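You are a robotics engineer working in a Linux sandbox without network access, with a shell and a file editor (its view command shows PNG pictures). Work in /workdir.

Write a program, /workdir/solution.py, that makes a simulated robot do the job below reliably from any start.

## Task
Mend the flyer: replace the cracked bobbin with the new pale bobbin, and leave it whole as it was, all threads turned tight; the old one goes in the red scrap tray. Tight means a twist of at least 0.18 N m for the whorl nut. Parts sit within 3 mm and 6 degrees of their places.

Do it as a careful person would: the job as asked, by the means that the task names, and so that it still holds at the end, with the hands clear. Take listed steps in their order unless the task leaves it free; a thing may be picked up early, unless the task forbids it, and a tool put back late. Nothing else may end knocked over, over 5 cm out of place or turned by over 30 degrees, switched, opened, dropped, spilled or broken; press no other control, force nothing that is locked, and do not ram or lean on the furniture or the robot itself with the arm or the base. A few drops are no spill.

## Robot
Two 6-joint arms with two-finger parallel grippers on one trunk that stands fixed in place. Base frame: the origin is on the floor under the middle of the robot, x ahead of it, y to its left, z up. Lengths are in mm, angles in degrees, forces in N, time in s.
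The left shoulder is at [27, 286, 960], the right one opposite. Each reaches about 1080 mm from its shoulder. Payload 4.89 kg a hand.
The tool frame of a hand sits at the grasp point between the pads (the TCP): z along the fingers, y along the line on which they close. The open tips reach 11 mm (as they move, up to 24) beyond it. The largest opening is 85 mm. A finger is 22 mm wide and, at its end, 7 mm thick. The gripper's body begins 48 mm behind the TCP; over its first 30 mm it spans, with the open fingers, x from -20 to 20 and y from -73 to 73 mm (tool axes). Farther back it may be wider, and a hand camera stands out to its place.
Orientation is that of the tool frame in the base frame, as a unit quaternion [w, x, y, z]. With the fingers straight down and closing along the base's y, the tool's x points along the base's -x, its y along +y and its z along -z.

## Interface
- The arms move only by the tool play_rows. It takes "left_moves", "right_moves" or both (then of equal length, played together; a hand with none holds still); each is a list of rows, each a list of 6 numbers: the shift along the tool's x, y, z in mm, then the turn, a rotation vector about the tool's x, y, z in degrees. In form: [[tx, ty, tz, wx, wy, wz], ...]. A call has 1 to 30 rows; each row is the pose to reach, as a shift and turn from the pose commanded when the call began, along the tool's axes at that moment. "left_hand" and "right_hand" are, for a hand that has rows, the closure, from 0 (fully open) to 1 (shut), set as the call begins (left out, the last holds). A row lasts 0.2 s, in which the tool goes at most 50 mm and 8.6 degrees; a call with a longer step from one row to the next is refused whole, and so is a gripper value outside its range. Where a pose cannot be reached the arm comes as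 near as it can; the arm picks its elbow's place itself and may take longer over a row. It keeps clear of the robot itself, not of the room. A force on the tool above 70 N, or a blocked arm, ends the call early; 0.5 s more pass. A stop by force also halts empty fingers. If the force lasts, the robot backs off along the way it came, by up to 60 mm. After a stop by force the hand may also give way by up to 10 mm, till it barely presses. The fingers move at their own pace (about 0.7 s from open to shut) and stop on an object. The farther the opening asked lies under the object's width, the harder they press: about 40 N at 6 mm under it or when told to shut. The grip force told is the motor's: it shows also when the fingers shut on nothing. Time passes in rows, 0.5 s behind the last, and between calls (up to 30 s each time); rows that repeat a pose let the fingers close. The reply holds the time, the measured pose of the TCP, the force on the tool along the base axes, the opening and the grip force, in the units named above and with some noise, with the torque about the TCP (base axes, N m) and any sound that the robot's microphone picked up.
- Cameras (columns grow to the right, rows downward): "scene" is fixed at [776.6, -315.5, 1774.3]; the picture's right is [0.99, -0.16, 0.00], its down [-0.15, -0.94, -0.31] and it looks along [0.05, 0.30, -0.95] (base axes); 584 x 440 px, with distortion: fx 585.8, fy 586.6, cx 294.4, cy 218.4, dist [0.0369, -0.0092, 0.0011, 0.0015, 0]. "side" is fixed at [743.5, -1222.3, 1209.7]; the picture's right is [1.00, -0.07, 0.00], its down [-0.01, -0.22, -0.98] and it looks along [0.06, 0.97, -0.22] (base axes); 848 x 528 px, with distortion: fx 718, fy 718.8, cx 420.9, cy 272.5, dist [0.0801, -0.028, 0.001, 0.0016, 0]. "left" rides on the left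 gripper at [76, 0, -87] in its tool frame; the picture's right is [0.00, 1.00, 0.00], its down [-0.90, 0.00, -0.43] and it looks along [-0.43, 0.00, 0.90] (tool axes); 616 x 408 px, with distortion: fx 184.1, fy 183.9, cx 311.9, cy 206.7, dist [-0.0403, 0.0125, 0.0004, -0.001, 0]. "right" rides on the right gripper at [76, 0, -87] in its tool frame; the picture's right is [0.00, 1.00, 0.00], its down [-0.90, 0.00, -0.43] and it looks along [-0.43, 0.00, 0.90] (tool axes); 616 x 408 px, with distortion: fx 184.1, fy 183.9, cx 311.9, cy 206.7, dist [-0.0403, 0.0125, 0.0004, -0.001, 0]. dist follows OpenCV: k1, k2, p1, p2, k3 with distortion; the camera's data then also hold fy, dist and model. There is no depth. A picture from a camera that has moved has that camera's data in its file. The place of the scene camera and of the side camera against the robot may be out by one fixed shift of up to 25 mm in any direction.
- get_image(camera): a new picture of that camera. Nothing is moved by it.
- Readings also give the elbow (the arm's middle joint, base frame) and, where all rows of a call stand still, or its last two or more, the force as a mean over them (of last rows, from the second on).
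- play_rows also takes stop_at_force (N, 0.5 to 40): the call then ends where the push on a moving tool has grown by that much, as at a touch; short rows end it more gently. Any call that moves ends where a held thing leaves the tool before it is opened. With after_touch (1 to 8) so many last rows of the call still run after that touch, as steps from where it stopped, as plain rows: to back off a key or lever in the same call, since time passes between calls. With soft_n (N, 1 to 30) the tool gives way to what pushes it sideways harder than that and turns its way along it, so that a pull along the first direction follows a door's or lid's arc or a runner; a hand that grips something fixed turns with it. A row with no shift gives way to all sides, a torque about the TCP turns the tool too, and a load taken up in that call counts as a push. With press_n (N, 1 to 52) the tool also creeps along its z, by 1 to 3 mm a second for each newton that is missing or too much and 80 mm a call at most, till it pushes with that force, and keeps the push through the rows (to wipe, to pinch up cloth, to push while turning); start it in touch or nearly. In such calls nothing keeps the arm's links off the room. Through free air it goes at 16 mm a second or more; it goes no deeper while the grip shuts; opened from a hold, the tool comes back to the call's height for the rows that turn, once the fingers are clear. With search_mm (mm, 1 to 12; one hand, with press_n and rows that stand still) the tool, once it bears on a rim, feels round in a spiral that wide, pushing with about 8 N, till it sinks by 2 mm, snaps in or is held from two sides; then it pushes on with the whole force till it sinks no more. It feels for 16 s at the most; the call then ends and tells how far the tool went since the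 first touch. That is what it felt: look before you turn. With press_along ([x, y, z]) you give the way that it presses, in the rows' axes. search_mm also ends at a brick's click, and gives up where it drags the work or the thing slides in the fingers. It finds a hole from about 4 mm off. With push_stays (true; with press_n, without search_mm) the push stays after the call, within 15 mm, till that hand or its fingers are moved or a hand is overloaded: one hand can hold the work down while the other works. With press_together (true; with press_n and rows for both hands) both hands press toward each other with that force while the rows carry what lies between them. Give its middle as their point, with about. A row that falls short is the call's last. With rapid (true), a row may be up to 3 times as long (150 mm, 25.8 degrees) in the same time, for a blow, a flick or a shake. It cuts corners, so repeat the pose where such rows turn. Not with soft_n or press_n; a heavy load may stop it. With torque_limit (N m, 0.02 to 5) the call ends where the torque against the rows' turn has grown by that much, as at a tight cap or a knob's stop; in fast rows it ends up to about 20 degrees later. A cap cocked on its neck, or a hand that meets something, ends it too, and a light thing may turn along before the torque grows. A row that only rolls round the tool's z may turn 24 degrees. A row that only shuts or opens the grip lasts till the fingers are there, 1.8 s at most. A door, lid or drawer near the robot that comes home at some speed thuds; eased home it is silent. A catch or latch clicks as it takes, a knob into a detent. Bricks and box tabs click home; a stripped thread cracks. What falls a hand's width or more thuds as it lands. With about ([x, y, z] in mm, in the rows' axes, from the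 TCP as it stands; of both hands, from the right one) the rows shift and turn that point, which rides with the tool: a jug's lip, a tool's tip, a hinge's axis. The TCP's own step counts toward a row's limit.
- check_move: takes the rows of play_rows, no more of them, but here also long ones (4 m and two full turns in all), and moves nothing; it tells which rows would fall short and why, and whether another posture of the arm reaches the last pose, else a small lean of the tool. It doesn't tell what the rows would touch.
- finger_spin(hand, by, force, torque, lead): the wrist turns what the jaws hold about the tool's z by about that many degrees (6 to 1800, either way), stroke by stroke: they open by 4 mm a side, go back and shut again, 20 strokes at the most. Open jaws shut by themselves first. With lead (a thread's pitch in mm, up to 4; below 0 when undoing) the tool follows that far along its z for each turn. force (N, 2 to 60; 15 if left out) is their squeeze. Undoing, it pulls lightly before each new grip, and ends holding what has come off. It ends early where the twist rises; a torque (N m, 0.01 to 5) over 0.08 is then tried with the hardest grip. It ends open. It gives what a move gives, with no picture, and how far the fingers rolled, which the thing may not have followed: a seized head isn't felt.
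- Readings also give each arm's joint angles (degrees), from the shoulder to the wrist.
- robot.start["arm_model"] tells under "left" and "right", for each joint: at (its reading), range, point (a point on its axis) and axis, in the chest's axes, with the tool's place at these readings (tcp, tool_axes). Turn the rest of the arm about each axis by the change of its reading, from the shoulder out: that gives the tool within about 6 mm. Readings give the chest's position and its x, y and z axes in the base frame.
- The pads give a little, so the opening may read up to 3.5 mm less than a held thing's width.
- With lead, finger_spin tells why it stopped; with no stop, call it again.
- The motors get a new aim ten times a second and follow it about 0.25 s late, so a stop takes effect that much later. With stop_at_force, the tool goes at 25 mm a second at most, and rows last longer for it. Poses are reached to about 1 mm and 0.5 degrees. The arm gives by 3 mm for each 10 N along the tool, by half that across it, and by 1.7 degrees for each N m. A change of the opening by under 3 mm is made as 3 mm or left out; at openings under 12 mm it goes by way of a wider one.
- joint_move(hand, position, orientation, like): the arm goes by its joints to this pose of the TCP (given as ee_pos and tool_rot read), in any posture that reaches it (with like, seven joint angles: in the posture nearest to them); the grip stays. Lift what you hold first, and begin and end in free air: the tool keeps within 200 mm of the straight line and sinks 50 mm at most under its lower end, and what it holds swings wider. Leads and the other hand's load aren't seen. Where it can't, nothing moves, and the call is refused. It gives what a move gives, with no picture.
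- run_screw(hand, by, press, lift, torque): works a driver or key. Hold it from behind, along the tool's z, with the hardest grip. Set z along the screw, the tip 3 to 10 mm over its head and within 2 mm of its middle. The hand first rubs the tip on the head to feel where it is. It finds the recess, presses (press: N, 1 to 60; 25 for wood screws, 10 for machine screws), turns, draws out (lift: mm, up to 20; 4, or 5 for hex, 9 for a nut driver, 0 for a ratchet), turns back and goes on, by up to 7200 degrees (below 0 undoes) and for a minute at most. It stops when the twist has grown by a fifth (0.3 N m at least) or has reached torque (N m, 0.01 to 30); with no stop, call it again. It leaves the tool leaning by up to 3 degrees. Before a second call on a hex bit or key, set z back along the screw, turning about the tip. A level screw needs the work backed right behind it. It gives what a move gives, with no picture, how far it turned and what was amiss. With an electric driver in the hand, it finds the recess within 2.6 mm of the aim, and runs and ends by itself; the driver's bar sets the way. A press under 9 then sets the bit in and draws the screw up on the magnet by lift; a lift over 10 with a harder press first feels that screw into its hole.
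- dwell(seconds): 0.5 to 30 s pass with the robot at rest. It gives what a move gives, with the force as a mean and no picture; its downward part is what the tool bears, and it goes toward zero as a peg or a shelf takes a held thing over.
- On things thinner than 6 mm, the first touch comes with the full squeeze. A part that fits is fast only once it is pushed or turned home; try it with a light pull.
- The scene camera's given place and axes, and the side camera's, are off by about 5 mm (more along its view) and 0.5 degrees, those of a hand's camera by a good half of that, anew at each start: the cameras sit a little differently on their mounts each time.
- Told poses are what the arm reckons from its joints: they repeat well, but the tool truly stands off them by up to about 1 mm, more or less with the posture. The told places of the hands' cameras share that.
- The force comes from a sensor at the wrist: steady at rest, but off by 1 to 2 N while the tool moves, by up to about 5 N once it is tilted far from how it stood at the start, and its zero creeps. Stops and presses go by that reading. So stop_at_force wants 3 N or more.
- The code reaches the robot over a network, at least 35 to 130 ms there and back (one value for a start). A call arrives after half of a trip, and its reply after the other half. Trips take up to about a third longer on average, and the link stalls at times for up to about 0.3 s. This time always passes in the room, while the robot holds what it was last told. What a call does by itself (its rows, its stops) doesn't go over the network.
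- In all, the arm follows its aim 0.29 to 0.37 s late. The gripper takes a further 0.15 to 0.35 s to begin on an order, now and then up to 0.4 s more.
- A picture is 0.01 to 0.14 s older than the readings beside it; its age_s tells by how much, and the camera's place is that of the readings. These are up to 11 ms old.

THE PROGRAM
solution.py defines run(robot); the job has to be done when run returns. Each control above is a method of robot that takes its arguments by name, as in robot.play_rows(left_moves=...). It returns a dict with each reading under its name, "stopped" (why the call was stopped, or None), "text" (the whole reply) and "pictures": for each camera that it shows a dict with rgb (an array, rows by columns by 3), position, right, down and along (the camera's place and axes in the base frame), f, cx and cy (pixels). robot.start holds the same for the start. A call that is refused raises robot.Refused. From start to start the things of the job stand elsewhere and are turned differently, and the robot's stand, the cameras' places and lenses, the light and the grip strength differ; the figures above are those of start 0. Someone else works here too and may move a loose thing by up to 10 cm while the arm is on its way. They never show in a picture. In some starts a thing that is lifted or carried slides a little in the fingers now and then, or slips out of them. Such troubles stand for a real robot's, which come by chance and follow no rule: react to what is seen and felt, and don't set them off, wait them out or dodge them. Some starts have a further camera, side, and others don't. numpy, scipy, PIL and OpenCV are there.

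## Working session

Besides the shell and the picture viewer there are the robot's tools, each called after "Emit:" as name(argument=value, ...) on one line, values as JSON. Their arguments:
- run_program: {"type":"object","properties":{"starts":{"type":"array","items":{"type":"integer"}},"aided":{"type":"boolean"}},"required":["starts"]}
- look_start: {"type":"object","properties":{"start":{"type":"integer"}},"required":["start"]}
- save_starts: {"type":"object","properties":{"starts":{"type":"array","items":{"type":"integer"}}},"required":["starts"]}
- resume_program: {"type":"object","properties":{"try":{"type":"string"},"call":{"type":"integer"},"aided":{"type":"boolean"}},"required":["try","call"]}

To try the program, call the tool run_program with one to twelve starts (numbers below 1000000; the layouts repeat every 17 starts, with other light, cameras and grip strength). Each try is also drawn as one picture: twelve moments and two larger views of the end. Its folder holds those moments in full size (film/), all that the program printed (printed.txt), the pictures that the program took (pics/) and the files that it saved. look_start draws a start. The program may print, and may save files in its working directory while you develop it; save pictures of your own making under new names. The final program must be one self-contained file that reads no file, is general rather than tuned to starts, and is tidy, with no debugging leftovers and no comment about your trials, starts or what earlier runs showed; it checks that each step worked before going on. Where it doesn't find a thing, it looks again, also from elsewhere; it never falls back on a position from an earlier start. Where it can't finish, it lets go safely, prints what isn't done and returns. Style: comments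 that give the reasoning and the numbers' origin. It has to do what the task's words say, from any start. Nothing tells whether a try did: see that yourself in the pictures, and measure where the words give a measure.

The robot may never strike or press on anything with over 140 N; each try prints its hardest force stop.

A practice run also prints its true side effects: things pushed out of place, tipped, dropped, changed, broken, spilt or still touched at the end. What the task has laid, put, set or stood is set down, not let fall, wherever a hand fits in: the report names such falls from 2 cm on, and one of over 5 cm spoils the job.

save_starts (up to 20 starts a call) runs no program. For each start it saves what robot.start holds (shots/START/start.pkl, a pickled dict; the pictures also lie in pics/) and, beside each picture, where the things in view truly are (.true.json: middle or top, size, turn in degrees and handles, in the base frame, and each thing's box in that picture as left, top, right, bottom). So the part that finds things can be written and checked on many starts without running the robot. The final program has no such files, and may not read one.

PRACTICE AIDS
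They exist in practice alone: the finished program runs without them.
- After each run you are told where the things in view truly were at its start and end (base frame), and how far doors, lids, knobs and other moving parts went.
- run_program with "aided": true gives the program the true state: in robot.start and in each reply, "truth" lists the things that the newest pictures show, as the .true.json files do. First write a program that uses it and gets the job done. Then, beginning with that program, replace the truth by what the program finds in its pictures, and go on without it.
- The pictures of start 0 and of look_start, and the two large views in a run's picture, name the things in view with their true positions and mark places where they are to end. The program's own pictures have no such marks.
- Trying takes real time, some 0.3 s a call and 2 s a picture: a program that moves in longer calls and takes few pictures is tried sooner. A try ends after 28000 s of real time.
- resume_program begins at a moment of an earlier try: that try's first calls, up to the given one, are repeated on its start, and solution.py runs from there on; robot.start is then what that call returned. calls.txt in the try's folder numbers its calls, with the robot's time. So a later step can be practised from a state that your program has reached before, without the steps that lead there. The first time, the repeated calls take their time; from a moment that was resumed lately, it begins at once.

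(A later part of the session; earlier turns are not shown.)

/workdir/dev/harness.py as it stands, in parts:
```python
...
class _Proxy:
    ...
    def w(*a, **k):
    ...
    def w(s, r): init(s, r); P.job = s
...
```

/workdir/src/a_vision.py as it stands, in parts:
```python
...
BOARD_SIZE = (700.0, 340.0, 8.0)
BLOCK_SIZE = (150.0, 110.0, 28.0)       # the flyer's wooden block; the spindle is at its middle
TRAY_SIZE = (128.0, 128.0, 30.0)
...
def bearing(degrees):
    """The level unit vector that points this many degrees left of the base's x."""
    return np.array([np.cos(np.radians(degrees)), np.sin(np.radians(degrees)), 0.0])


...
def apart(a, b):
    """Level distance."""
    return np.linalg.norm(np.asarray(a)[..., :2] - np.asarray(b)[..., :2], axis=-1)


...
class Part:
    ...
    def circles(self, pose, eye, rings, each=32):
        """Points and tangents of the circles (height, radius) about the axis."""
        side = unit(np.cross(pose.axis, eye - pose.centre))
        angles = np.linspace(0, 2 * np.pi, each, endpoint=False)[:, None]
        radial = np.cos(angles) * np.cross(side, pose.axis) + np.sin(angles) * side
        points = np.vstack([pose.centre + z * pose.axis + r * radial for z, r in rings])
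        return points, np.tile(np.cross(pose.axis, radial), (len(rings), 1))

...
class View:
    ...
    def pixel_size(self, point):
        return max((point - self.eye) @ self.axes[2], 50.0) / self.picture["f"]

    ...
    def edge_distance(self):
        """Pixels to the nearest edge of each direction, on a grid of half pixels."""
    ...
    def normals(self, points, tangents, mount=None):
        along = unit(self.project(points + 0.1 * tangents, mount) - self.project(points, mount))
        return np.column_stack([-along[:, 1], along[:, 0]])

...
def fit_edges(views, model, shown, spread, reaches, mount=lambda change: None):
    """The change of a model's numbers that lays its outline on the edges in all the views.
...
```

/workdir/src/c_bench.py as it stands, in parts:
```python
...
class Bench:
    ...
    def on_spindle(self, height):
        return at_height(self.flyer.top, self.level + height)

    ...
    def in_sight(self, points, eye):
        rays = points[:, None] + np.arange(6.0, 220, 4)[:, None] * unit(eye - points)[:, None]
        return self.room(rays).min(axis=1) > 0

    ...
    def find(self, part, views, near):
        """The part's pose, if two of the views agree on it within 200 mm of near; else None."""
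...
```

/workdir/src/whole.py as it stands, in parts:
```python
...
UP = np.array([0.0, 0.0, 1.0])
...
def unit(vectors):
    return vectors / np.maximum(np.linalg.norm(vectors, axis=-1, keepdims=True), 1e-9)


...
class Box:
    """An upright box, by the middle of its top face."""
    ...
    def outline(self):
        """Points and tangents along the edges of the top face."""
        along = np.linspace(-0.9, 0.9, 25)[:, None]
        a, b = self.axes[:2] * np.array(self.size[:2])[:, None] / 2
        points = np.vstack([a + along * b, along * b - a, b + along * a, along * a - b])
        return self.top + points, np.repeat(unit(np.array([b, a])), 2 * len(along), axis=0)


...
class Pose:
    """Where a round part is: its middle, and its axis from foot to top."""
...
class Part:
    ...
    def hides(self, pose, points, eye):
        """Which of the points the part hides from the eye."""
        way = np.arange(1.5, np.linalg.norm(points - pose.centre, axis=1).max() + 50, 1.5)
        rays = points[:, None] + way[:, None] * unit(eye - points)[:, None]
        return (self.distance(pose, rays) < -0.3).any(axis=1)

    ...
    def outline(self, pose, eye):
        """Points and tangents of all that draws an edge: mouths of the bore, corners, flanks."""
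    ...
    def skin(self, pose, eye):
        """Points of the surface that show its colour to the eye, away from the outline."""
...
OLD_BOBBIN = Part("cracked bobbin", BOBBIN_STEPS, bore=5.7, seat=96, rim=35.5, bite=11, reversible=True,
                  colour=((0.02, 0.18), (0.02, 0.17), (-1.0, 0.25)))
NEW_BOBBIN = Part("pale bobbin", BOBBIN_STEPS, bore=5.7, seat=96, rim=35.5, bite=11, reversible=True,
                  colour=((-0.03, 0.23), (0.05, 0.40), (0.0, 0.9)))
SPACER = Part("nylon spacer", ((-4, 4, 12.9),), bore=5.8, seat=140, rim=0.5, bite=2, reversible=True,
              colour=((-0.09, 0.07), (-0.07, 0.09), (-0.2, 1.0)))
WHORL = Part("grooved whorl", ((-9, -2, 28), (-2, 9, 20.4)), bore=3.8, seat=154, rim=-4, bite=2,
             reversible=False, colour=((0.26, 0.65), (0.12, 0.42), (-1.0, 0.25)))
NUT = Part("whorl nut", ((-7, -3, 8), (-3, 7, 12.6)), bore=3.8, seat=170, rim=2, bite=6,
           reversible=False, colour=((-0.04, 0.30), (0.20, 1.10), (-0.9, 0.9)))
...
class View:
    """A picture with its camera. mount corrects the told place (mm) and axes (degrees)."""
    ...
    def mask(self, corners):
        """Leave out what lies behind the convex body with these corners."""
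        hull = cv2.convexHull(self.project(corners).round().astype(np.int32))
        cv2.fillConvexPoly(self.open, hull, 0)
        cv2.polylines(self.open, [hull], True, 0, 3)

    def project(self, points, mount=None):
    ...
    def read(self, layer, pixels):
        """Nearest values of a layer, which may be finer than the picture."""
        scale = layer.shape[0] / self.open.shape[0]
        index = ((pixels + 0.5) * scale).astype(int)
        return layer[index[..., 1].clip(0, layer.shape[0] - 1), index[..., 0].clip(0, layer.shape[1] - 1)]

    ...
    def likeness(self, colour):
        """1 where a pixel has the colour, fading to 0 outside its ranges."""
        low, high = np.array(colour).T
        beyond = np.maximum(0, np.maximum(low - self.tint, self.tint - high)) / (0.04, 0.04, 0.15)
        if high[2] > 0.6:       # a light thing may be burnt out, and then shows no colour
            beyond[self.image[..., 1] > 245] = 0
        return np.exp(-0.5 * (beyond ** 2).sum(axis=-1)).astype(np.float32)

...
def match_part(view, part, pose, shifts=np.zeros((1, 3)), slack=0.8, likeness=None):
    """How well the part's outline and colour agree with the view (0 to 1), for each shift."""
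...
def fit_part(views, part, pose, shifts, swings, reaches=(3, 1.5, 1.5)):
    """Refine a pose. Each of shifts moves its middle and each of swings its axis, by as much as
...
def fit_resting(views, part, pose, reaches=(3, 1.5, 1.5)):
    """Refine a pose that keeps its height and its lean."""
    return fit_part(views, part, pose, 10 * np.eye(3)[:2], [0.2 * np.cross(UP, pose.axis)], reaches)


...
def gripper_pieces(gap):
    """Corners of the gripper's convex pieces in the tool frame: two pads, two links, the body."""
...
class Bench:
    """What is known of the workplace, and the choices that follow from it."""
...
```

```bash
cd /workdir && for s in 17 18 23 24 25; do echo == $s; grep -v '^   \.' runs/011_start$s/out.txt | grep -v 'free_spot\|track\|locate' | sed -n '/FORCED/,$p' | sed -E 's/\[Pose\(.{200,}\],\[(right|left)/[...],[\1/' | grep -v 'set_down\|unscrew' | tail -n 17 | cut -c1-200; done
```

```text
== 17
[157-158 t342.4] watch_part[right,nylon spacer,Pose([ 830.5 -223.8  752.3],[0. 0. 1.])] -> Pose([ 830.3 -223.8  752.3],[0. 0. 1.]) truth [830.0, -223.0, 752.0] 0
[155-163 t358.1] pick[right,nylon spacer,Pose([ 0.   0.  22.1],[ 0.  0. -1.])] -> True truth [830.0, -224.0, 797.0] 0 held Pose([ 0.3 -0.  22.6],[ 0.  0. -1.]) at [ 829.5 -224.5  796.6]
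[170-171 t374.7] watch_part[right,nylon spacer,Pose([740.   90.3 752.3],[0. 0. 1.])] -> Pose([740.1  89.7 752.3],[0. 0. 1.]) truth [740.0, 91.0, 752.0] 0
[174-174 t383.6] plan[cracked bobbin,[Pose([ 951.4 -112.   802.3],[0. 0. 1.])],[right,left],60] -> [right,Pose([12.1  0.  42.1],[-0.34  0.   -0.94]),Pose([ 951.4 -112.   802.3],[0. 0. 1.])] truth [768
[174-179 t415.6] pick[right,cracked bobbin,Pose([12.1  0.  42.1],[-0.34  0.   -0.94])] -> True truth [768.0, -44.0, 844.0] 0 held Pose([11.9  0.1 42.3],[-0.34  0.   -0.94]) at [768.7 -44.4 844.3]
FORCED DROP cracked bobbin [ 765.8  -44.2 1030.2]
Setback: the cracked bobbin is not in the fingers.
[185-193 t444.2] search_near[cracked bobbin,[ 934.4 -116.2 1072.2]] -> None truth [975.0, -194.0, 786.0] 108
[193-202 t492.4] search_near[cracked bobbin,[1025.07 -101.65  748.3 ]] -> None truth [975.0, -194.0, 786.0] 108
[202-211 t541.0] search_near[cracked bobbin,[ 863.02 -250.45  748.3 ]] -> None truth [975.0, -194.0, 786.0] 108
[211-223 t595.6] calibrate[left] -> None mount [-2.39 -1.75 -5.52 -0.49  0.41  0.37] Box([768.5 -44.2 776.3],175.0) Box([754.7  30.2 748.3],132.6) truth [650.0, 105.0, 755.0]
[211-233 t622.1] search_near[cracked bobbin,[835.69 104.59 748.3 ]] -> None truth [975.0, -194.0, 786.0] 108
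[233-244 t674.5] search_near[cracked bobbin,[673.64 -44.21 748.3 ]] -> None truth [975.0, -194.0, 786.0] 108
[244-253 t719.4] search_near[cracked bobbin,[646.31 310.83 748.3 ]] -> None truth [975.0, -194.0, 786.0] 108
[253-264 t770.4] search_near[cracked bobbin,[484.26 162.04 748.3 ]] -> None truth [975.0, -194.0, 786.0] 108
Stopped: the cracked bobbin is nowhere to be seen. Not done: scrap the cracked bobbin, put on the pale bobbin, put on the nylon spacer, put on the grooved whorl, put on and tighten the whorl nut.
cpu 449 calls 266 pics 58 clock 805.9
== 18
[122-131 t296.2] search_near[whorl nut,[421.09 136.96 747.8 ]] -> Pose([372.5 196.5 752.4],[ 0.72 -0.7   0.  ]) truth [609.0, 218.0, 761.0] 90
[131-131 t296.2] plan[whorl nut,[Pose([563.2  94.8 764.8],[0. 0. 1.])],[right],60] -> [right,Pose([-4.7  0.  19.1],[-0.64  0.   -0.77]),Pose([563.2  94.8 764.8],[0. 0. 1.])] truth [609.0, 218.0, 761.0
Setback: the whorl nut is not where it was.
[136-146 t359.3] search_near[whorl nut,[429.2 140.6 825.9]] -> Pose([608.5 216.9 760.4],[-0.99 -0.11  0.  ]) truth [609.0, 218.0, 761.0] 90
[146-155 t406.7] search_near[whorl nut,[608.53 216.93 760.4 ]] -> None truth [609.0, 218.0, 761.0] 90
[155-164 t452.4] search_near[whorl nut,[421.09 136.96 747.8 ]] -> Pose([608.3 216.8 760.4],[-0.99 -0.13  0.  ]) truth [609.0, 218.0, 761.0] 90
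[164-173 t497.2] search_near[whorl nut,[608.34 216.8  760.4 ]] -> None truth [609.0, 218.0, 761.0] 90
[173-182 t541.9] search_near[whorl nut,[574.92 294.23 747.8 ]] -> Pose([374.7 199.  752.4],[ 0.69 -0.72  0.  ]) truth [609.0, 218.0, 761.0] 90
[182-191 t586.8] search_near[whorl nut,[374.71 199.01 752.4 ]] -> None truth [609.0, 218.0, 761.0] 90
[191-200 t630.7] search_near[whorl nut,[621.26 -58.83 747.8 ]] -> None truth [609.0, 218.0, 761.0] 90
[200-209 t675.4] search_near[whorl nut,[775.09  98.45 747.8 ]] -> None truth [609.0, 218.0, 761.0] 90
[209-218 t719.4] search_near[whorl nut,[ 821.43 -254.61  747.8 ]] -> Pose([ 725.6 -276.3  741.5],[ 0.71 -0.69 -0.13]) truth [609.0, 218.0, 761.0] 90
[218-218 t719.4] plan[whorl nut,[Pose([563.2  94.8 764.8],[0. 0. 1.])],[right],60] -> None truth [609.0, 218.0, 761.0] 90
[218-218 t719.4] plan[whorl nut,[Pose([563.2  94.8 764.8],[0. 0. 1.])],[right,left]] -> None truth [609.0, 218.0, 761.0] 90
[218-218 t719.4] plan[whorl nut,[...],[right,left]] -> None truth [609.0, 218.0, 761.0] 90
Stopped: the whorl nut lies where no hand can take it. Not done: take off the whorl nut, take off the grooved whorl, take off the nylon spacer, scrap the cracked bobbin, put on the pale bobbin, put on
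cpu 619 calls 219 pics 60 clock 753.4
== 23
FORCED DROP whorl nut [ 822.1 -106.1  986.8]
Setback: the whorl nut is not in the fingers.
[90-98 t184.2] search_near[whorl nut,[ 659.3  -10.4 1030.8]] -> None truth [339.0, 18.0, 7.0] 0
[98-107 t200.4] search_near[whorl nut,[ 703.85 -165.57  749.2 ]] -> None truth [339.0, 18.0, 7.0] 0
[107-116 t248.9] search_near[whorl nut,[501.84  28.31 749.2 ]] -> None truth [339.0, 18.0, 7.0] 0
[116-125 t296.8] search_near[whorl nut,[856.19  -6.85 749.2 ]] -> None truth [339.0, 18.0, 7.0] 0
[125-134 t345.8] search_near[whorl nut,[654.18 187.04 749.2 ]] -> Pose([811.5 285.8 768.1],[-0.67  0.75  0.03]) truth [339.0, 18.0, 7.0] 0
[134-146 t399.9] calibrate[left] -> None mount [ 0.26  4.2  -5.66  0.17  0.27 -0.53] Box([ 822.6 -106.3  777.2],148.2) Box([780.  -86.2 749.2],136.2) truth [339.0, 18.0, 7.0]
[134-156 t424.4] search_near[whorl nut,[811.5  285.76 768.13]] -> Pose([865.3 327.  753.8],[-0.71  0.7   0.  ]) truth [339.0, 18.0, 7.0] 0
[156-156 t424.4] plan[whorl nut,[Pose([660.  -11.2 766.2],[0. 0. 1.])],[right],60] -> None truth [339.0, 18.0, 7.0] 0
[156-156 t424.4] plan[whorl nut,[Pose([660.  -11.2 766.2],[0. 0. 1.])],[right,left]] -> None truth [339.0, 18.0, 7.0] 0
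[156-156 t424.4] plan[whorl nut,[...],[right,left]] -> None truth [339.0, 18.0, 7.0] 0
Stopped: the whorl nut lies where no hand can take it. Not done: take off the whorl nut, take off the grooved whorl, take off the nylon spacer, scrap the cracked bobbin, put on the pale bobbin, put on
cpu 321 calls 158 pics 36 clock 461.4
== 24
[216-216 t582.7] plan[nylon spacer,[...],[right,left]] -> [right,Pose([ 0.5  0.  21.5],[-0.98  0.    0.17]),Pose([399.   37.4 770.8],[1. 0. 0.])] truth [617.0, -117.0, 782.0] 0
Setback: the nylon spacer is not where it was.
[221-230 t640.6] search_near[nylon spacer,[861.2  30.7 855.3]] -> Pose([819.8 124.3 751.3],[0.82 0.56 0.08]) truth [617.0, -117.0, 782.0] 0
[230-230 t640.6] plan[nylon spacer,[Pose([399.   37.4 761.9],[0. 0. 1.])],[right],60] -> None truth [617.0, -117.0, 782.0] 0
[230-230 t640.6] plan[nylon spacer,[Pose([399.   37.4 761.9],[0. 0. 1.])],[right,left]] -> None truth [617.0, -117.0, 782.0] 0
[230-230 t640.6] plan[nylon spacer,[Pose([399.   37.4 761.9],[0. 0. 1.])],[right,left]] -> None truth [617.0, -117.0, 782.0] 0
[230-230 t640.6] plan[nylon spacer,[...],[right,left]] -> [right,Pose([ 0.5  0.  21.5],[-0.98  0.    0.17]),Pose([399.   37.4 770.8],[1. 0. 0.])] truth [617.0, -117.0, 782.0] 0
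Setback: the nylon spacer is not where it was.
[235-244 t698.1] search_near[nylon spacer,[797.1 109.  858.6]] -> Pose([943.8 -32.9 749.3],[0.8  0.6  0.07]) truth [617.0, -117.0, 782.0] 0
[244-253 t743.4] search_near[nylon spacer,[943.82 -32.92 749.28]] -> Pose([972.6 -33.9 752.8],[-0.63  0.78  0.  ]) truth [617.0, -117.0, 782.0] 0
[253-253 t743.4] plan[nylon spacer,[Pose([399.   37.4 761.9],[0. 0. 1.])],[right],60] -> None truth [617.0, -117.0, 782.0] 0
[253-253 t743.4] plan[nylon spacer,[Pose([399.   37.4 761.9],[0. 0. 1.])],[right,left]] -> None truth [617.0, -117.0, 782.0] 0
[253-253 t743.4] plan[nylon spacer,[Pose([399.   37.4 761.9],[0. 0. 1.])],[right,left]] -> None truth [617.0, -117.0, 782.0] 0
[253-253 t743.4] plan[nylon spacer,[...],[right,left]] -> None truth [617.0, -117.0, 782.0] 0
[253-253 t743.4] plan[nylon spacer,[...],[right,left]] -> None truth [617.0, -117.0, 782.0] 0
Stopped: the nylon spacer lies where no hand can take it. Not done: take off the nylon spacer, scrap the cracked bobbin, put on the pale bobbin, put on the nylon spacer, put on the grooved whorl, put 
cpu 296 calls 254 pics 61 clock 777.4
== 25
Setback: the whorl nut is not where it was.
[148-157 t429.9] search_near[whorl nut,[825.5  74.1 866.1]] -> Pose([836.1  85.2 763.8],[0.74 0.66 0.09]) truth [429.0, 84.0, 761.0] 90
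[157-157 t429.9] plan[whorl nut,[Pose([479.6 146.7 765.5],[0. 0. 1.])],[right],60] -> None truth [429.0, 84.0, 761.0] 90
[157-157 t429.9] plan[whorl nut,[Pose([479.6 146.7 765.5],[0. 0. 1.])],[right,left]] -> None truth [429.0, 84.0, 761.0] 90
[157-157 t429.9] plan[whorl nut,[...],[right,left]] -> [right,Pose([ 2.   0.  17.3],[-0.98  0.    0.17]),Pose([479.6 146.7 771.1],[1. 0. 0.])] truth [429.0, 84.0, 761.0] 90
Setback: the whorl nut is not where it was.
[162-171 t484.0] search_near[whorl nut,[817.5  67.4 868.3]] -> Pose([718.8 193.3 755.1],[ 0.73  0.68 -0.05]) truth [429.0, 84.0, 761.0] 90
[171-180 t529.7] search_near[whorl nut,[718.83 193.28 755.07]] -> Pose([847.7  91.1 753.1],[-0.74 -0.68  0.  ]) truth [429.0, 84.0, 761.0] 90
[180-180 t529.7] plan[whorl nut,[Pose([479.6 146.7 765.5],[0. 0. 1.])],[right],60] -> [right,Pose([ 4.3  0.  22.6],[ 0.87  0.   -0.5 ]),Pose([479.6 146.7 765.5],[0. 0. 1.])] truth [429.0, 84.0, 761.0]
Setback: the whorl nut is not where it was.
[185-194 t583.4] search_near[whorl nut,[808.5  56.3 852.3]] -> Pose([839.7  87.4 759.6],[0.71 0.59 0.38]) truth [429.0, 84.0, 761.0] 90
[194-194 t583.4] plan[whorl nut,[Pose([479.6 146.7 765.5],[0. 0. 1.])],[right],60] -> None truth [429.0, 84.0, 761.0] 90
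[194-194 t583.4] plan[whorl nut,[Pose([479.6 146.7 765.5],[0. 0. 1.])],[right,left]] -> None truth [429.0, 84.0, 761.0] 90
[194-194 t583.4] plan[whorl nut,[...],[right,left]] -> [right,Pose([ 2.  0. 18.],[-0.98  0.   -0.17]),Pose([479.6 146.7 771.1],[1. 0. 0.])] truth [429.0, 84.0, 761.0] 90
Setback: the whorl nut is not where it was.
Stopped: 7 tries with the whorl nut have failed. Not done: take off the whorl nut, take off the grooved whorl, take off the nylon spacer, scrap the cracked bobbin, put on the pale bobbin, put on the n
cpu 466 calls 199 pics 49 clock 628.4
```

```bash
cd /workdir && free -m | head -2; cat /sys/fs/cgroup/memory.max /sys/fs/cgroup/memory.events 2>/dev/null; cat dev/data.py; cat > dev/t_fall.py <<'EOF'
import sys, pickle; sys.path[:0]=['src','dev']
import numpy as np, cv2
from whole import *
rows=[]
for s,name,ns in ((17,'cracked bobbin',(187,193)),(18,'whorl nut',(147,155)),(24,'nylon spacer',(135,146)),(25,'whorl nut',(88,100))):
    L=pickle.load(open(f'runs/011_start{s}/log.pkl','rb'))
    row=[]
    for e in [e for e in L if ns[0]<=e['n']<=ns[1]][:4]:
        v=View(e['pic'],e['mount']); c=v.project(np.array(e['truth'][name]['centre'])).astype(int)
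        im=cv2.copyMakeBorder(np.asarray(e['pic']['rgb']),200,200,200,200,0)[c[1]+155:c[1]+245,c[0]+155:c[0]+245]
        row.append(cv2.resize(im,(270,270),interpolation=cv2.INTER_CUBIC))
    rows.append(np.hstack(row))
cv2.imwrite('/tmp/f.png',np.vstack(rows)[...,::-1])
EOF
python dev/t_fall.py
```

```text
               total        used        free      shared  buff/cache   available
Mem:            3984         346        3418          13         447        3638
import glob,pickle,numpy as np,cv2
def logs(pat='runs/00[78]*'):
    for d in sorted(glob.glob(pat)):
        try: L=pickle.load(open(d+'/log.pkl','rb'))
        except Exception as e: continue
        yield d.split('start')[1],L
def proj(c,p):
    d=np.array(p,float)-c['position']; z=d@c['along']; return c['cx']+c['f']*(d@c['right'])/z, c['cy']+c['fy']*(d@c['down'])/z
def sheet(ims,cols,out):
    ims=list(ims)
    while len(ims)%cols: ims.append(ims[0]*0)
    cv2.imwrite(out,np.vstack([np.hstack(ims[i:i+cols]) for i in range(0,len(ims),cols)])[:,:,::-1])
def crop(e,p,half,size,txt=''):
    im=cv2.resize(cv2.getRectSubPix(np.ascontiguousarray(e['pic']['rgb']),(2*half,2*half),tuple(map(float,proj(e['pic'],p)))),(size,size),interpolation=cv2.INTER_CUBIC)
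    cv2.putText(im,txt,(2,12),0,.45,(255,255,0),1); return im
```

View /tmp/f.png

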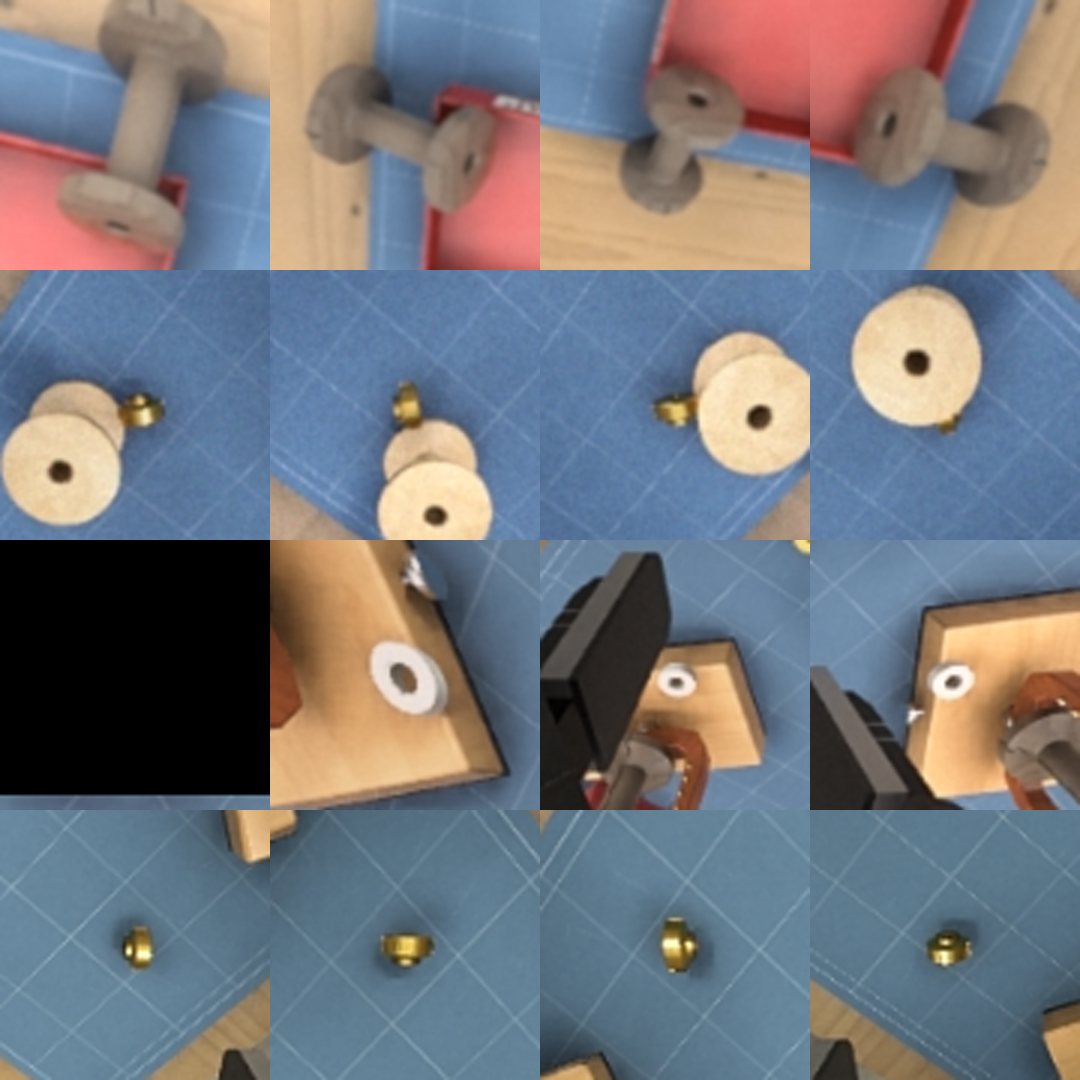

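```bash
cd /workdir && for s in 24 25; do echo == $s; grep -v '^   \.' runs/011_start$s/out.txt | grep 'search_near\|Setback\|watch_part' | sed -n '1,9p' | cut -c1-200; done; cat > dev/replay.py <<'EOF'
import sys, pickle, time; sys.path[:0]=['src','dev']
import numpy as np, cv2
from whole import *
np.set_printoptions(suppress=True, precision=2, linewidth=200)
PARTS={p.name:p for p in (NUT,WHORL,SPACER,OLD_BOBBIN,NEW_BOBBIN)}
def load(run): return pickle.load(open(f'runs/{run}/log.pkl','rb'))
def mk(e):
    v=View(e['pic'],e['mount'])
    if e['p'] is not None:
        for piece in gripper_pieces(e['gap']): v.mask(e['p']+piece@e['R'].T)
    return v
def bench_of(e): return Bench(*[Box(t.copy(),y,s) for t,y,s in e['bench']])
def draw(v,part,pose,half=30,size=270,txt='',at=None):
    c=v.project(pose.centre if at is None else at); k=size/(2*half)
    im=cv2.resize(cv2.getRectSubPix(np.ascontiguousarray(v.picture['rgb']),(2*half,2*half),tuple(map(float,c))),(size,size),interpolation=cv2.INTER_CUBIC)
    if pose is not None:
        p,t=part.outline(pose,v.eye); p=p[~part.hides(pose,p,v.eye)]
        for q in (v.project(p)-c+half)*k-0.5: cv2.circle(im,tuple(int(x) for x in q.round()),1,(255,0,0),-1)
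    cv2.putText(im,txt,(2,12),0,.45,(255,255,0),1); return im
def sheet(ims,cols,out):
    ims=list(ims)
    while len(ims)%cols: ims.append(ims[0]*0)
    cv2.imwrite(out,np.vstack([np.hstack(ims[i:i+cols]) for i in range(0,len(ims),cols)])[:,:,::-1])
EOF
cat > /tmp/t.py <<'EOF'
import sys; sys.path[:0]=['dev']
from replay import *
L=load('011_start26') if 0 else None
L=load('011_start18'); E=[e for e in L if 147<=e['n']<=155]; V=list(map(mk,E))
p=fit_resting(V,NUT,Pose(np.array([608.5,217,760.4]),unit(np.array([-.99,-.11,0]))))
print(p,[match_part(v,NUT,p)[0].round(2) for v in V],[v.read(v.likeness(NUT.colour),v.project(NUT.skin(p,v.eye))).round(1) for v in V])
ims=[draw(v,NUT,p,16) for v in V]
L=load('011_start24'); E=[e for e in L if 135<=e['n']<=146][:4]; V=list(map(mk,E))
p=fit_part(V,SPACER,Pose(np.array([617,-117,782.]),UP),5*np.eye(3),[])
print(p,[match_part(v,SPACER,p)[0].round(2) for v in V],[v.read(v.tint,v.project(SPACER.skin(p,v.eye))).mean(0) for v in V])
ims+=[draw(v,SPACER,p,20) for v in V]
sheet(ims,4,'/tmp/f.png')
EOF
python /tmp/t.py
```

```text
== 24
[92-93 t172.3] watch_part[right,whorl nut,Pose([519.4  -7.4 754.9],[0. 0. 1.])] -> Pose([519.5  -7.5 754.9],[0. 0. 1.]) truth [519.0, -7.0, 755.0] 0
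Setback: the grooved whorl is not in the fingers.
[103-111 t197.9] search_near[grooved whorl,[ 668.1 -151.9 1030.4]] -> Pose([ 667.9 -152.7  901.9],[0. 0. 1.]) truth [668.0, -153.0, 902.0] 0
[124-125 t229.8] watch_part[right,grooved whorl,Pose([519.3 112.8 756.9],[0. 0. 1.])] -> Pose([520.3 113.1 756.9],[0. 0. 1.]) truth [520.0, 113.0, 757.0] 0
Setback: the nylon spacer is not in the fingers.
[136-144 t272.7] search_near[nylon spacer,[ 399.7   37.1 1031.2]] -> None truth [617.0, -117.0, 782.0] 0
[144-153 t320.0] search_near[nylon spacer,[381.93  30.73 747.9 ]] -> None truth [617.0, -117.0, 782.0] 0
[153-162 t367.2] search_near[nylon spacer,[542.01 181.64 747.9 ]] -> Pose([718.5 289.7 752.8],[-0.69  0.72  0.  ]) truth [617.0, -117.0, 782.0] 0
[162-184 t451.6] search_near[nylon spacer,[718.54 289.71 752.8 ]] -> Pose([810.6 137.5 752.8],[0.83 0.55 0.  ]) truth [617.0, -117.0, 782.0] 0
== 25
Setback: the whorl nut is not in the fingers.
[89-97 t181.8] search_near[whorl nut,[ 495.1  146.7 1030.1]] -> None truth [429.0, 84.0, 761.0] 90
[97-106 t198.9] search_near[whorl nut,[527.99 259.04 748.5 ]] -> Pose([742.1 168.8 753.1],[0.68 0.73 0.  ]) truth [429.0, 84.0, 761.0] 90
[106-115 t246.8] search_near[whorl nut,[742.13 168.84 753.1 ]] -> Pose([813.4 109.3 753.1],[0.73 0.69 0.  ]) truth [429.0, 84.0, 761.0] 90
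Setback: the whorl nut is not where it was.
[120-129 t309.5] search_near[whorl nut,[801.6  97.7 858.5]] -> Pose([822.8 100.1 753.1],[0.74 0.67 0.  ]) truth [429.0, 84.0, 761.0] 90
Setback: the whorl nut is not where it was.
[134-143 t370.3] search_near[whorl nut,[806.1  85.6 858.3]] -> Pose([839.7  86.4 760.5],[0.72 0.6  0.36]) truth [429.0, 84.0, 761.0] 90
Setback: the whorl nut is not where it was.
Pose(centre=array([609.25, 217.56, 760.4 ]), axis=array([-1.  , -0.06,  0.  ])) [np.float64(0.52), np.float64(0.57), np.float64(0.49), np.float64(0.16)] [array([1., 1.], dtype=float32), array([1., 1.], dtype=float32), array([1., 1.], dtype=float32), array([1., 1.], dtype=float32)]
Pose(centre=array([ 615.1 , -115.29,  783.89]), axis=array([0., 0., 1.])) [np.float64(0.0), np.float64(0.84), np.float64(0.83), np.float64(0.84)] [array([-0.2 , -0.18, -0.17]), array([0.03, 0.02, 0.6 ]), array([0.05, 0.06, 0.57]), array([0.02, 0.05, 0.57])]
```

View /tmp/f.png

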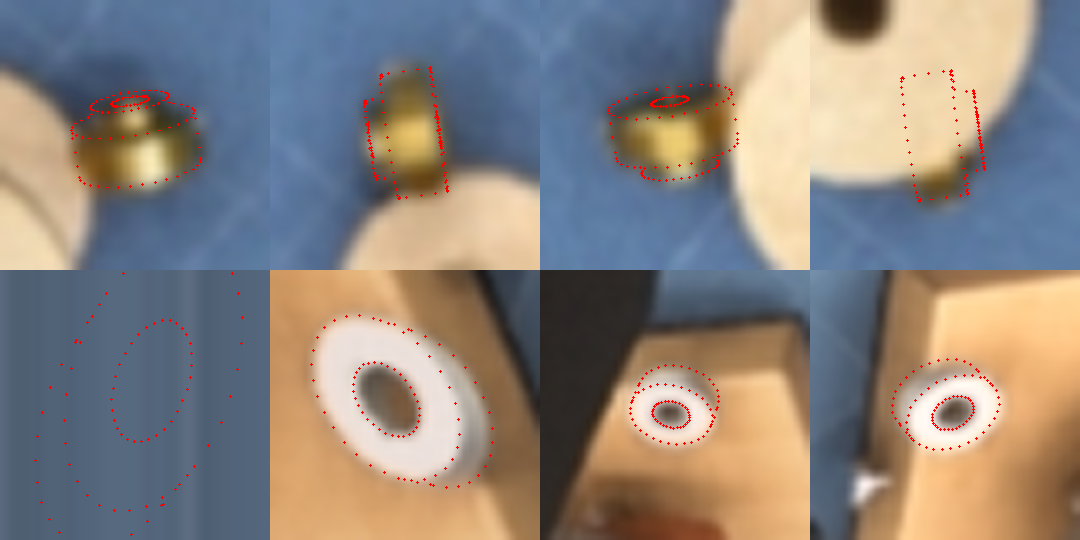

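```bash
cd /workdir && ls runs/011_start26/pics | tail -9; ls -la --time-style=full-iso runs/011_start26/ runs/011_start27/out.txt runs/011_start25/out.txt| cut -c24-; cat > /tmp/t.py <<'EOF'
import sys; sys.path[:0]=['dev']
from replay import *
import glob, json, resource
V=[]
for f in sorted(glob.glob('runs/011_start26/pics/*_right.png'))[-4:]:
    j=json.load(open(f[:-4]+'.json')); j={k:(np.array(v) if isinstance(v,list) else v) for k,v in j.items()}; j['rgb']=cv2.imread(f)[...,::-1].copy(); V.append(View(j))
b=Bench(Box(np.array([745,-104,748.5]),132,BOARD_SIZE),Box(np.array([706.2,-113.9,776.5]),61.6,BLOCK_SIZE),Box(np.array([944,-248,778.5]),42,TRAY_SIZE))
t=time.time(); print(b.find(WHORL,V,np.array([690,-60,985.])),time.time()-t, resource.getrusage(0).ru_maxrss/1e3)
for s in (18,19,20,21,23,24,26,27):
    L=load(f'010_start{s}'); E=[e for e in L if 'calibrate' in e['tag']][:5]; V=list(map(mk,E)); b=bench_of(L[6]); m=L[6]['mount']
    def model(c,v):
        block=Box(b.flyer.top+c[6:9],b.flyer.yaw+c[9],(150+c[10],110+c[11],28)); nut=Pose(b.on_spindle(NUT.seat)+(*c[6:8],0),UP)
        return [np.vstack(p) for p in zip(block.outline(),NUT.circles(nut,v.eye,[(7,12.6),(7,3.8)]))]
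    def shown(c,v,p): return np.where(p[:,2]>b.level+NUT.seat,True,b.in_sight(p,v.eye))
    for sp in (5,0.001):
        c=fit_edges(V,model,shown,np.array([3,3,3,.3,.3,.3,5,5,5,3,sp,sp]),(3,2,1.5,1.5),lambda c:m+c[:6]); print(s,(m+c[:6])[:3],c[8],c[10:],end=' | ')
    print()
EOF
timeout 500 python /tmp/t.py
```

```text
131_right.png
139_right.json
139_right.png
141_right.json
141_right.png
143_right.json
143_right.png
145_right.json
145_right.png
t 30613 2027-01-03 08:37:10.031212127 +0000 runs/011_start25/out.txt
t 21307 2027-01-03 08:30:18.111230626 +0000 runs/011_start27/out.txt



nt    4096 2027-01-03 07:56:33.075321568 +0000 .
nt    4096 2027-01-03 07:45:58.999350043 +0000 ..
nt    2456 1970-01-01 00:00:00.000000000 +0000 calls.txt
nt    4096 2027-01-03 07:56:32.259321604 +0000 film
nt 1278638 1970-01-01 00:00:00.000000000 +0000 film.png
nt   13508 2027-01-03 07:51:29.975335180 +0000 out.txt
nt    4096 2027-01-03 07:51:27.857108815 +0000 pics
nt       0 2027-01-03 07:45:14.010917466 +0000 printed.txt
nt   71485 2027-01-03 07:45:13.629732817 +0000 solution.py
None 22.74896550178528 390.396
18 [-0.93 -2.37 -3.51] -0.6487172936107336 [-0.31  0.98] | 18 [-0.97 -2.75 -3.95] 0.47955133780463005 [-0.  0.] | 
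19 [-1.79 -4.27 -0.27] -1.805153062305654 [1.69 1.46] | 19 [-1.86 -3.94  1.33] 0.2202056005651485 [-0.  0.] | 
20 [-0.48  0.64  0.43] 0.13141112549772482 [0.1  0.95] | 20 [-0.53  0.52  0.63] 0.9575852511254054 [-0.  0.] | 
21 [ 1.23 -3.61  2.06] 1.439362254023243 [-0.05  0.15] | 21 [ 1.28 -3.65  2.03] 1.496691888484667 [-0.  0.] | 
23 [-4.77  0.81 -2.15] -1.511009284379085 [-0.8   0.22] | 23 [-4.87  0.41 -3.09] -1.3269432898765485 [-0.  0.] | 
24 [-0.43 -0.73 -3.13] 1.2601280390421894 [0.07 0.35] | 24 [-0.4  -0.8  -3.01] 1.5415431037478073 [-0.  0.] | 
26 [-3.26  2.72 -4.03] 0.8333254510257162 [-0.69  0.08] | 26 [-3.21  2.59 -4.56] 0.5876395181388014 [-0.  0.] | 
27 [-0.96 -2.09 -7.4 ] -3.4333470139648714 [2.08 1.91] | 27 [-0.88 -1.66 -5.58] -0.6919677339556297 [-0.  0.] | 
```

```bash
cd /workdir && cat > /tmp/t.py <<'EOF'
import sys; sys.path[:0]=['dev']
from replay import *
import re, glob
# all poses that find() returned in run 011, with the views they came from
S=[]
for d in sorted(glob.glob('runs/011_*'))+['runs/010_start19','runs/010_start25']:
    try: L=load(d[5:])
    except: continue
    for l in open(d+'/out.txt'):
        m=re.match(r'\[(\d+)-(\d+).*search_near\[([a-z ]+),\[(.*?)\]\] -> (Pose\(\[(.*?)\],\[(.*?)\]\)|None) truth \[(.*?)\] (\d+)',l)
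        if not m or not m[6]: continue
        E=[e for e in L if int(m[1])<e['n']<=int(m[2])][-4:]
        f=lambda s:np.array(s.replace(',',' ').split(),float)
        S.append((d[5:],m[3],Pose(f(m[6]),unit(f(m[7]))),np.linalg.norm(f(m[6])-f(m[8]))<8,E))
    if d.endswith('011_start18'): S.append((d[5:],'whorl nut',Pose(np.array([609.2,217.5,760.4]),unit(np.array([-1,-.06,0]))),True,[e for e in L if 147<=e['n']<=155]))
    if d.endswith('011_start25'):
        E=[e for e in L if 89<=e['n']<=97]; V=list(map(mk,E))
        c=[fit_resting(V,NUT,Pose(np.array([429,84,761.]),bearing(a))) for a in range(0,360,30)]
        S.append((d[5:],'whorl nut',max(c,key=lambda p:sum(match_part(v,NUT,p)[0] for v in V)),True,E))
pickle.dump(S,open('/tmp/S.pkl','wb')); print(len(S),sum(s[3] for s in S))
EOF
python /tmp/t.py; cat > /tmp/t2.py <<'EOF'
import sys; sys.path[:0]=['dev']
from replay import *
S=pickle.load(open('/tmp/S.pkl','rb'))
def scores(v,part,pose):
    p,t=part.outline(pose,v.eye); s=~part.hides(pose,p,v.eye); p,t=p[s],t[s]
    px=v.project(p); d=(v.project(p+0.1*t)-px)*10*v.pixel_size(pose.centre); fs=np.minimum(np.linalg.norm(d,axis=1),1)
    n=v.normals(p,t); cl=(np.round(np.arctan2(n[:,1],n[:,0])/np.pi*8)%8).astype(int)
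    miss=np.array([v.read(v.edge_distance[k],q) for k,q in zip(cl,px)]); sh=v.read(v.open,px); h=np.exp(-.5*(miss/.8)**2)*sh
    col=min(1,v.read(v.likeness(part.colour),v.project(part.skin(pose,v.eye))).mean()/.7)
    def av(w): return (h*w).sum()/max((sh*w).sum(),.6*w.sum())*col
    tot=np.bincount(cl,fs,8)
    # weakest direction
    ang=np.arctan2(n[:,1],n[:,0])
    weak=min(av(fs*np.cos(ang-a)**2) for a in np.arange(8)*np.pi/8)
    weak2=min(av(np.cos(ang-a)**2) for a in np.arange(8)*np.pi/8)
    return av(fs*0+1),av(fs),av(fs/(tot[cl]+3)),weak,weak2
for run,name,pose,true,E in sorted(S,key=lambda s:(s[3],s[1])):
    V=list(map(mk,E)); sc=np.sort([scores(v,PARTS[name],pose) for v in V],axis=0)
    print(run[-2:],name[:9].ljust(9),'T' if true else 'F',int(pose.lean),int(apart(pose.centre,E[0]['p'])),sc[-2],sc[-3:].mean(0),sep='\t')
EOF
python /tmp/t2.py
```

```text
55 35
24	nylon spa	F	90	207	[0.76 0.8  0.5  0.17 0.18]	[0.71 0.74 0.51 0.17 0.17]
24	nylon spa	F	90	177	[0.73 0.76 0.57 0.23 0.18]	[0.68 0.73 0.54 0.23 0.21]
24	nylon spa	F	83	87	[0.82 0.86 0.53 0.27 0.21]	[0.73 0.78 0.54 0.28 0.25]
24	nylon spa	F	84	131	[0.85 0.86 0.61 0.17 0.23]	[0.75 0.77 0.57 0.2  0.23]
24	nylon spa	F	85	123	[0.82 0.85 0.59 0.24 0.24]	[0.72 0.77 0.55 0.25 0.21]
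24	nylon spa	F	85	218	[0.85 0.85 0.55 0.17 0.14]	[0.72 0.75 0.52 0.16 0.14]
24	nylon spa	F	90	136	[0.68 0.72 0.44 0.08 0.08]	[0.57 0.61 0.38 0.08 0.09]
18	whorl nut	F	90	78	[0.66 0.7  0.43 0.06 0.1 ]	[0.51 0.54 0.35 0.07 0.1 ]
18	whorl nut	F	90	204	[0.63 0.67 0.38 0.1  0.08]	[0.54 0.57 0.34 0.09 0.08]
18	whorl nut	F	97	98	[0.64 0.65 0.44 0.13 0.16]	[0.6  0.62 0.44 0.16 0.18]
23	whorl nut	F	88	186	[0.64 0.7  0.39 0.05 0.05]	[0.5  0.54 0.3  0.07 0.07]
23	whorl nut	F	90	66	[0.75 0.78 0.47 0.01 0.04]	[0.61 0.65 0.39 0.03 0.03]
25	whorl nut	F	90	233	[0.79 0.81 0.56 0.2  0.17]	[0.69 0.73 0.51 0.2  0.17]
25	whorl nut	F	90	106	[0.7  0.72 0.54 0.24 0.25]	[0.68 0.71 0.52 0.25 0.23]
25	whorl nut	F	90	69	[0.78 0.81 0.57 0.23 0.24]	[0.7  0.73 0.55 0.25 0.26]
25	whorl nut	F	68	69	[0.79 0.82 0.63 0.29 0.27]	[0.66 0.69 0.53 0.26 0.25]
25	whorl nut	F	84	64	[0.62 0.69 0.48 0.16 0.17]	[0.69 0.73 0.5  0.17 0.18]
25	whorl nut	F	92	160	[0.68 0.71 0.43 0.2  0.18]	[0.62 0.68 0.44 0.17 0.17]
25	whorl nut	F	90	174	[0.67 0.7  0.42 0.14 0.13]	[0.55 0.59 0.4  0.15 0.15]
25	whorl nut	F	67	73	[0.8  0.84 0.62 0.24 0.24]	[0.66 0.7  0.53 0.26 0.24]
19	cracked b	T	0	17	[0.73 0.72 0.71 0.66 0.68]	[0.73 0.72 0.71 0.67 0.68]
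20	cracked b	T	0	26	[0.7  0.67 0.67 0.62 0.63]	[0.7  0.67 0.67 0.62 0.64]
21	cracked b	T	0	1	[0.7  0.68 0.68 0.63 0.64]	[0.7  0.68 0.68 0.63 0.64]
17	grooved w	T	0	0	[0.67 0.66 0.66 0.61 0.62]	[0.68 0.67 0.67 0.61 0.61]
19	grooved w	T	180	50	[0.88 0.88 0.88 0.88 0.88]	[0.86 0.86 0.86 0.85 0.85]
20	grooved w	T	0	0	[0.69 0.67 0.68 0.61 0.61]	[0.68 0.68 0.68 0.62 0.62]
21	grooved w	T	180	122	[0.89 0.89 0.89 0.88 0.88]	[0.88 0.88 0.88 0.86 0.86]
21	grooved w	T	180	0	[0.88 0.88 0.88 0.87 0.87]	[0.88 0.88 0.88 0.87 0.87]
24	grooved w	T	0	0	[0.75 0.75 0.74 0.71 0.72]	[0.75 0.74 0.74 0.7  0.71]
28	grooved w	T	0	1	[0.9  0.9  0.9  0.89 0.89]	[0.9  0.9  0.9  0.89 0.88]
19	grooved w	T	0	0	[0.75 0.74 0.75 0.69 0.69]	[0.74 0.73 0.74 0.69 0.69]
17	nylon spa	T	0	0	[0.85 0.85 0.84 0.81 0.81]	[0.85 0.84 0.84 0.81 0.82]
19	nylon spa	T	0	12	[0.9  0.9  0.9  0.86 0.86]	[0.9  0.9  0.89 0.86 0.86]
20	nylon spa	T	0	0	[0.75 0.74 0.75 0.65 0.65]	[0.75 0.74 0.75 0.65 0.65]
21	nylon spa	T	0	14	[0.9  0.89 0.89 0.88 0.88]	[0.89 0.89 0.89 0.87 0.87]
21	nylon spa	T	0	64	[0.92 0.92 0.92 0.89 0.9 ]	[0.9  0.9  0.9  0.88 0.88]
28	nylon spa	T	0	1	[0.8  0.79 0.79 0.71 0.71]	[0.79 0.79 0.79 0.72 0.72]
19	pale bobb	T	0	33	[0.92 0.92 0.92 0.89 0.89]	[0.92 0.91 0.91 0.9  0.9 ]
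19	pale bobb	T	0	33	[0.92 0.92 0.91 0.91 0.91]	[0.92 0.92 0.92 0.9  0.9 ]
18	whorl nut	T	90	194	[0.66 0.66 0.67 0.64 0.64]	[0.66 0.67 0.66 0.65 0.65]
18	whorl nut	T	90	203	[0.64 0.64 0.65 0.63 0.62]	[0.65 0.66 0.66 0.63 0.63]
18	whorl nut	T	90	0	[0.52 0.56 0.49 0.51 0.44]	[0.53 0.59 0.51 0.54 0.45]
19	whorl nut	T	4	0	[0.81 0.81 0.81 0.8  0.8 ]	[0.8  0.8  0.81 0.79 0.79]
20	whorl nut	T	1	1	[0.79 0.8  0.8  0.77 0.76]	[0.81 0.81 0.81 0.78 0.78]
21	whorl nut	T	0	44	[0.9  0.89 0.89 0.88 0.89]	[0.9  0.89 0.89 0.88 0.88]
22	whorl nut	T	0	2	[0.87 0.86 0.86 0.83 0.83]	[0.86 0.85 0.85 0.83 0.83]
25	whorl nut	T	90	91	[0.57 0.62 0.58 0.56 0.46]	[0.57 0.62 0.56 0.56 0.46]
27	whorl nut	T	0	42	[0.92 0.92 0.92 0.91 0.91]	[0.91 0.92 0.92 0.9  0.9 ]
28	whorl nut	T	2	1	[0.82 0.82 0.82 0.78 0.78]	[0.82 0.82 0.83 0.79 0.78]
19	whorl nut	T	0	0	[0.76 0.77 0.77 0.73 0.72]	[0.77 0.78 0.78 0.73 0.72]
19	whorl nut	T	11	2	[0.9  0.9  0.9  0.87 0.87]	[0.9  0.89 0.89 0.88 0.88]
19	whorl nut	T	11	1	[0.91 0.91 0.91 0.89 0.89]	[0.91 0.91 0.91 0.88 0.88]
19	whorl nut	T	10	2	[0.91 0.9  0.9  0.89 0.88]	[0.91 0.91 0.91 0.89 0.89]
25	whorl nut	T	180	165	[0.79 0.79 0.8  0.77 0.77]	[0.81 0.81 0.81 0.79 0.79]
25	whorl nut	T	0	0	[0.81 0.82 0.82 0.79 0.79]	[0.79 0.8  0.8  0.78 0.77]
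```

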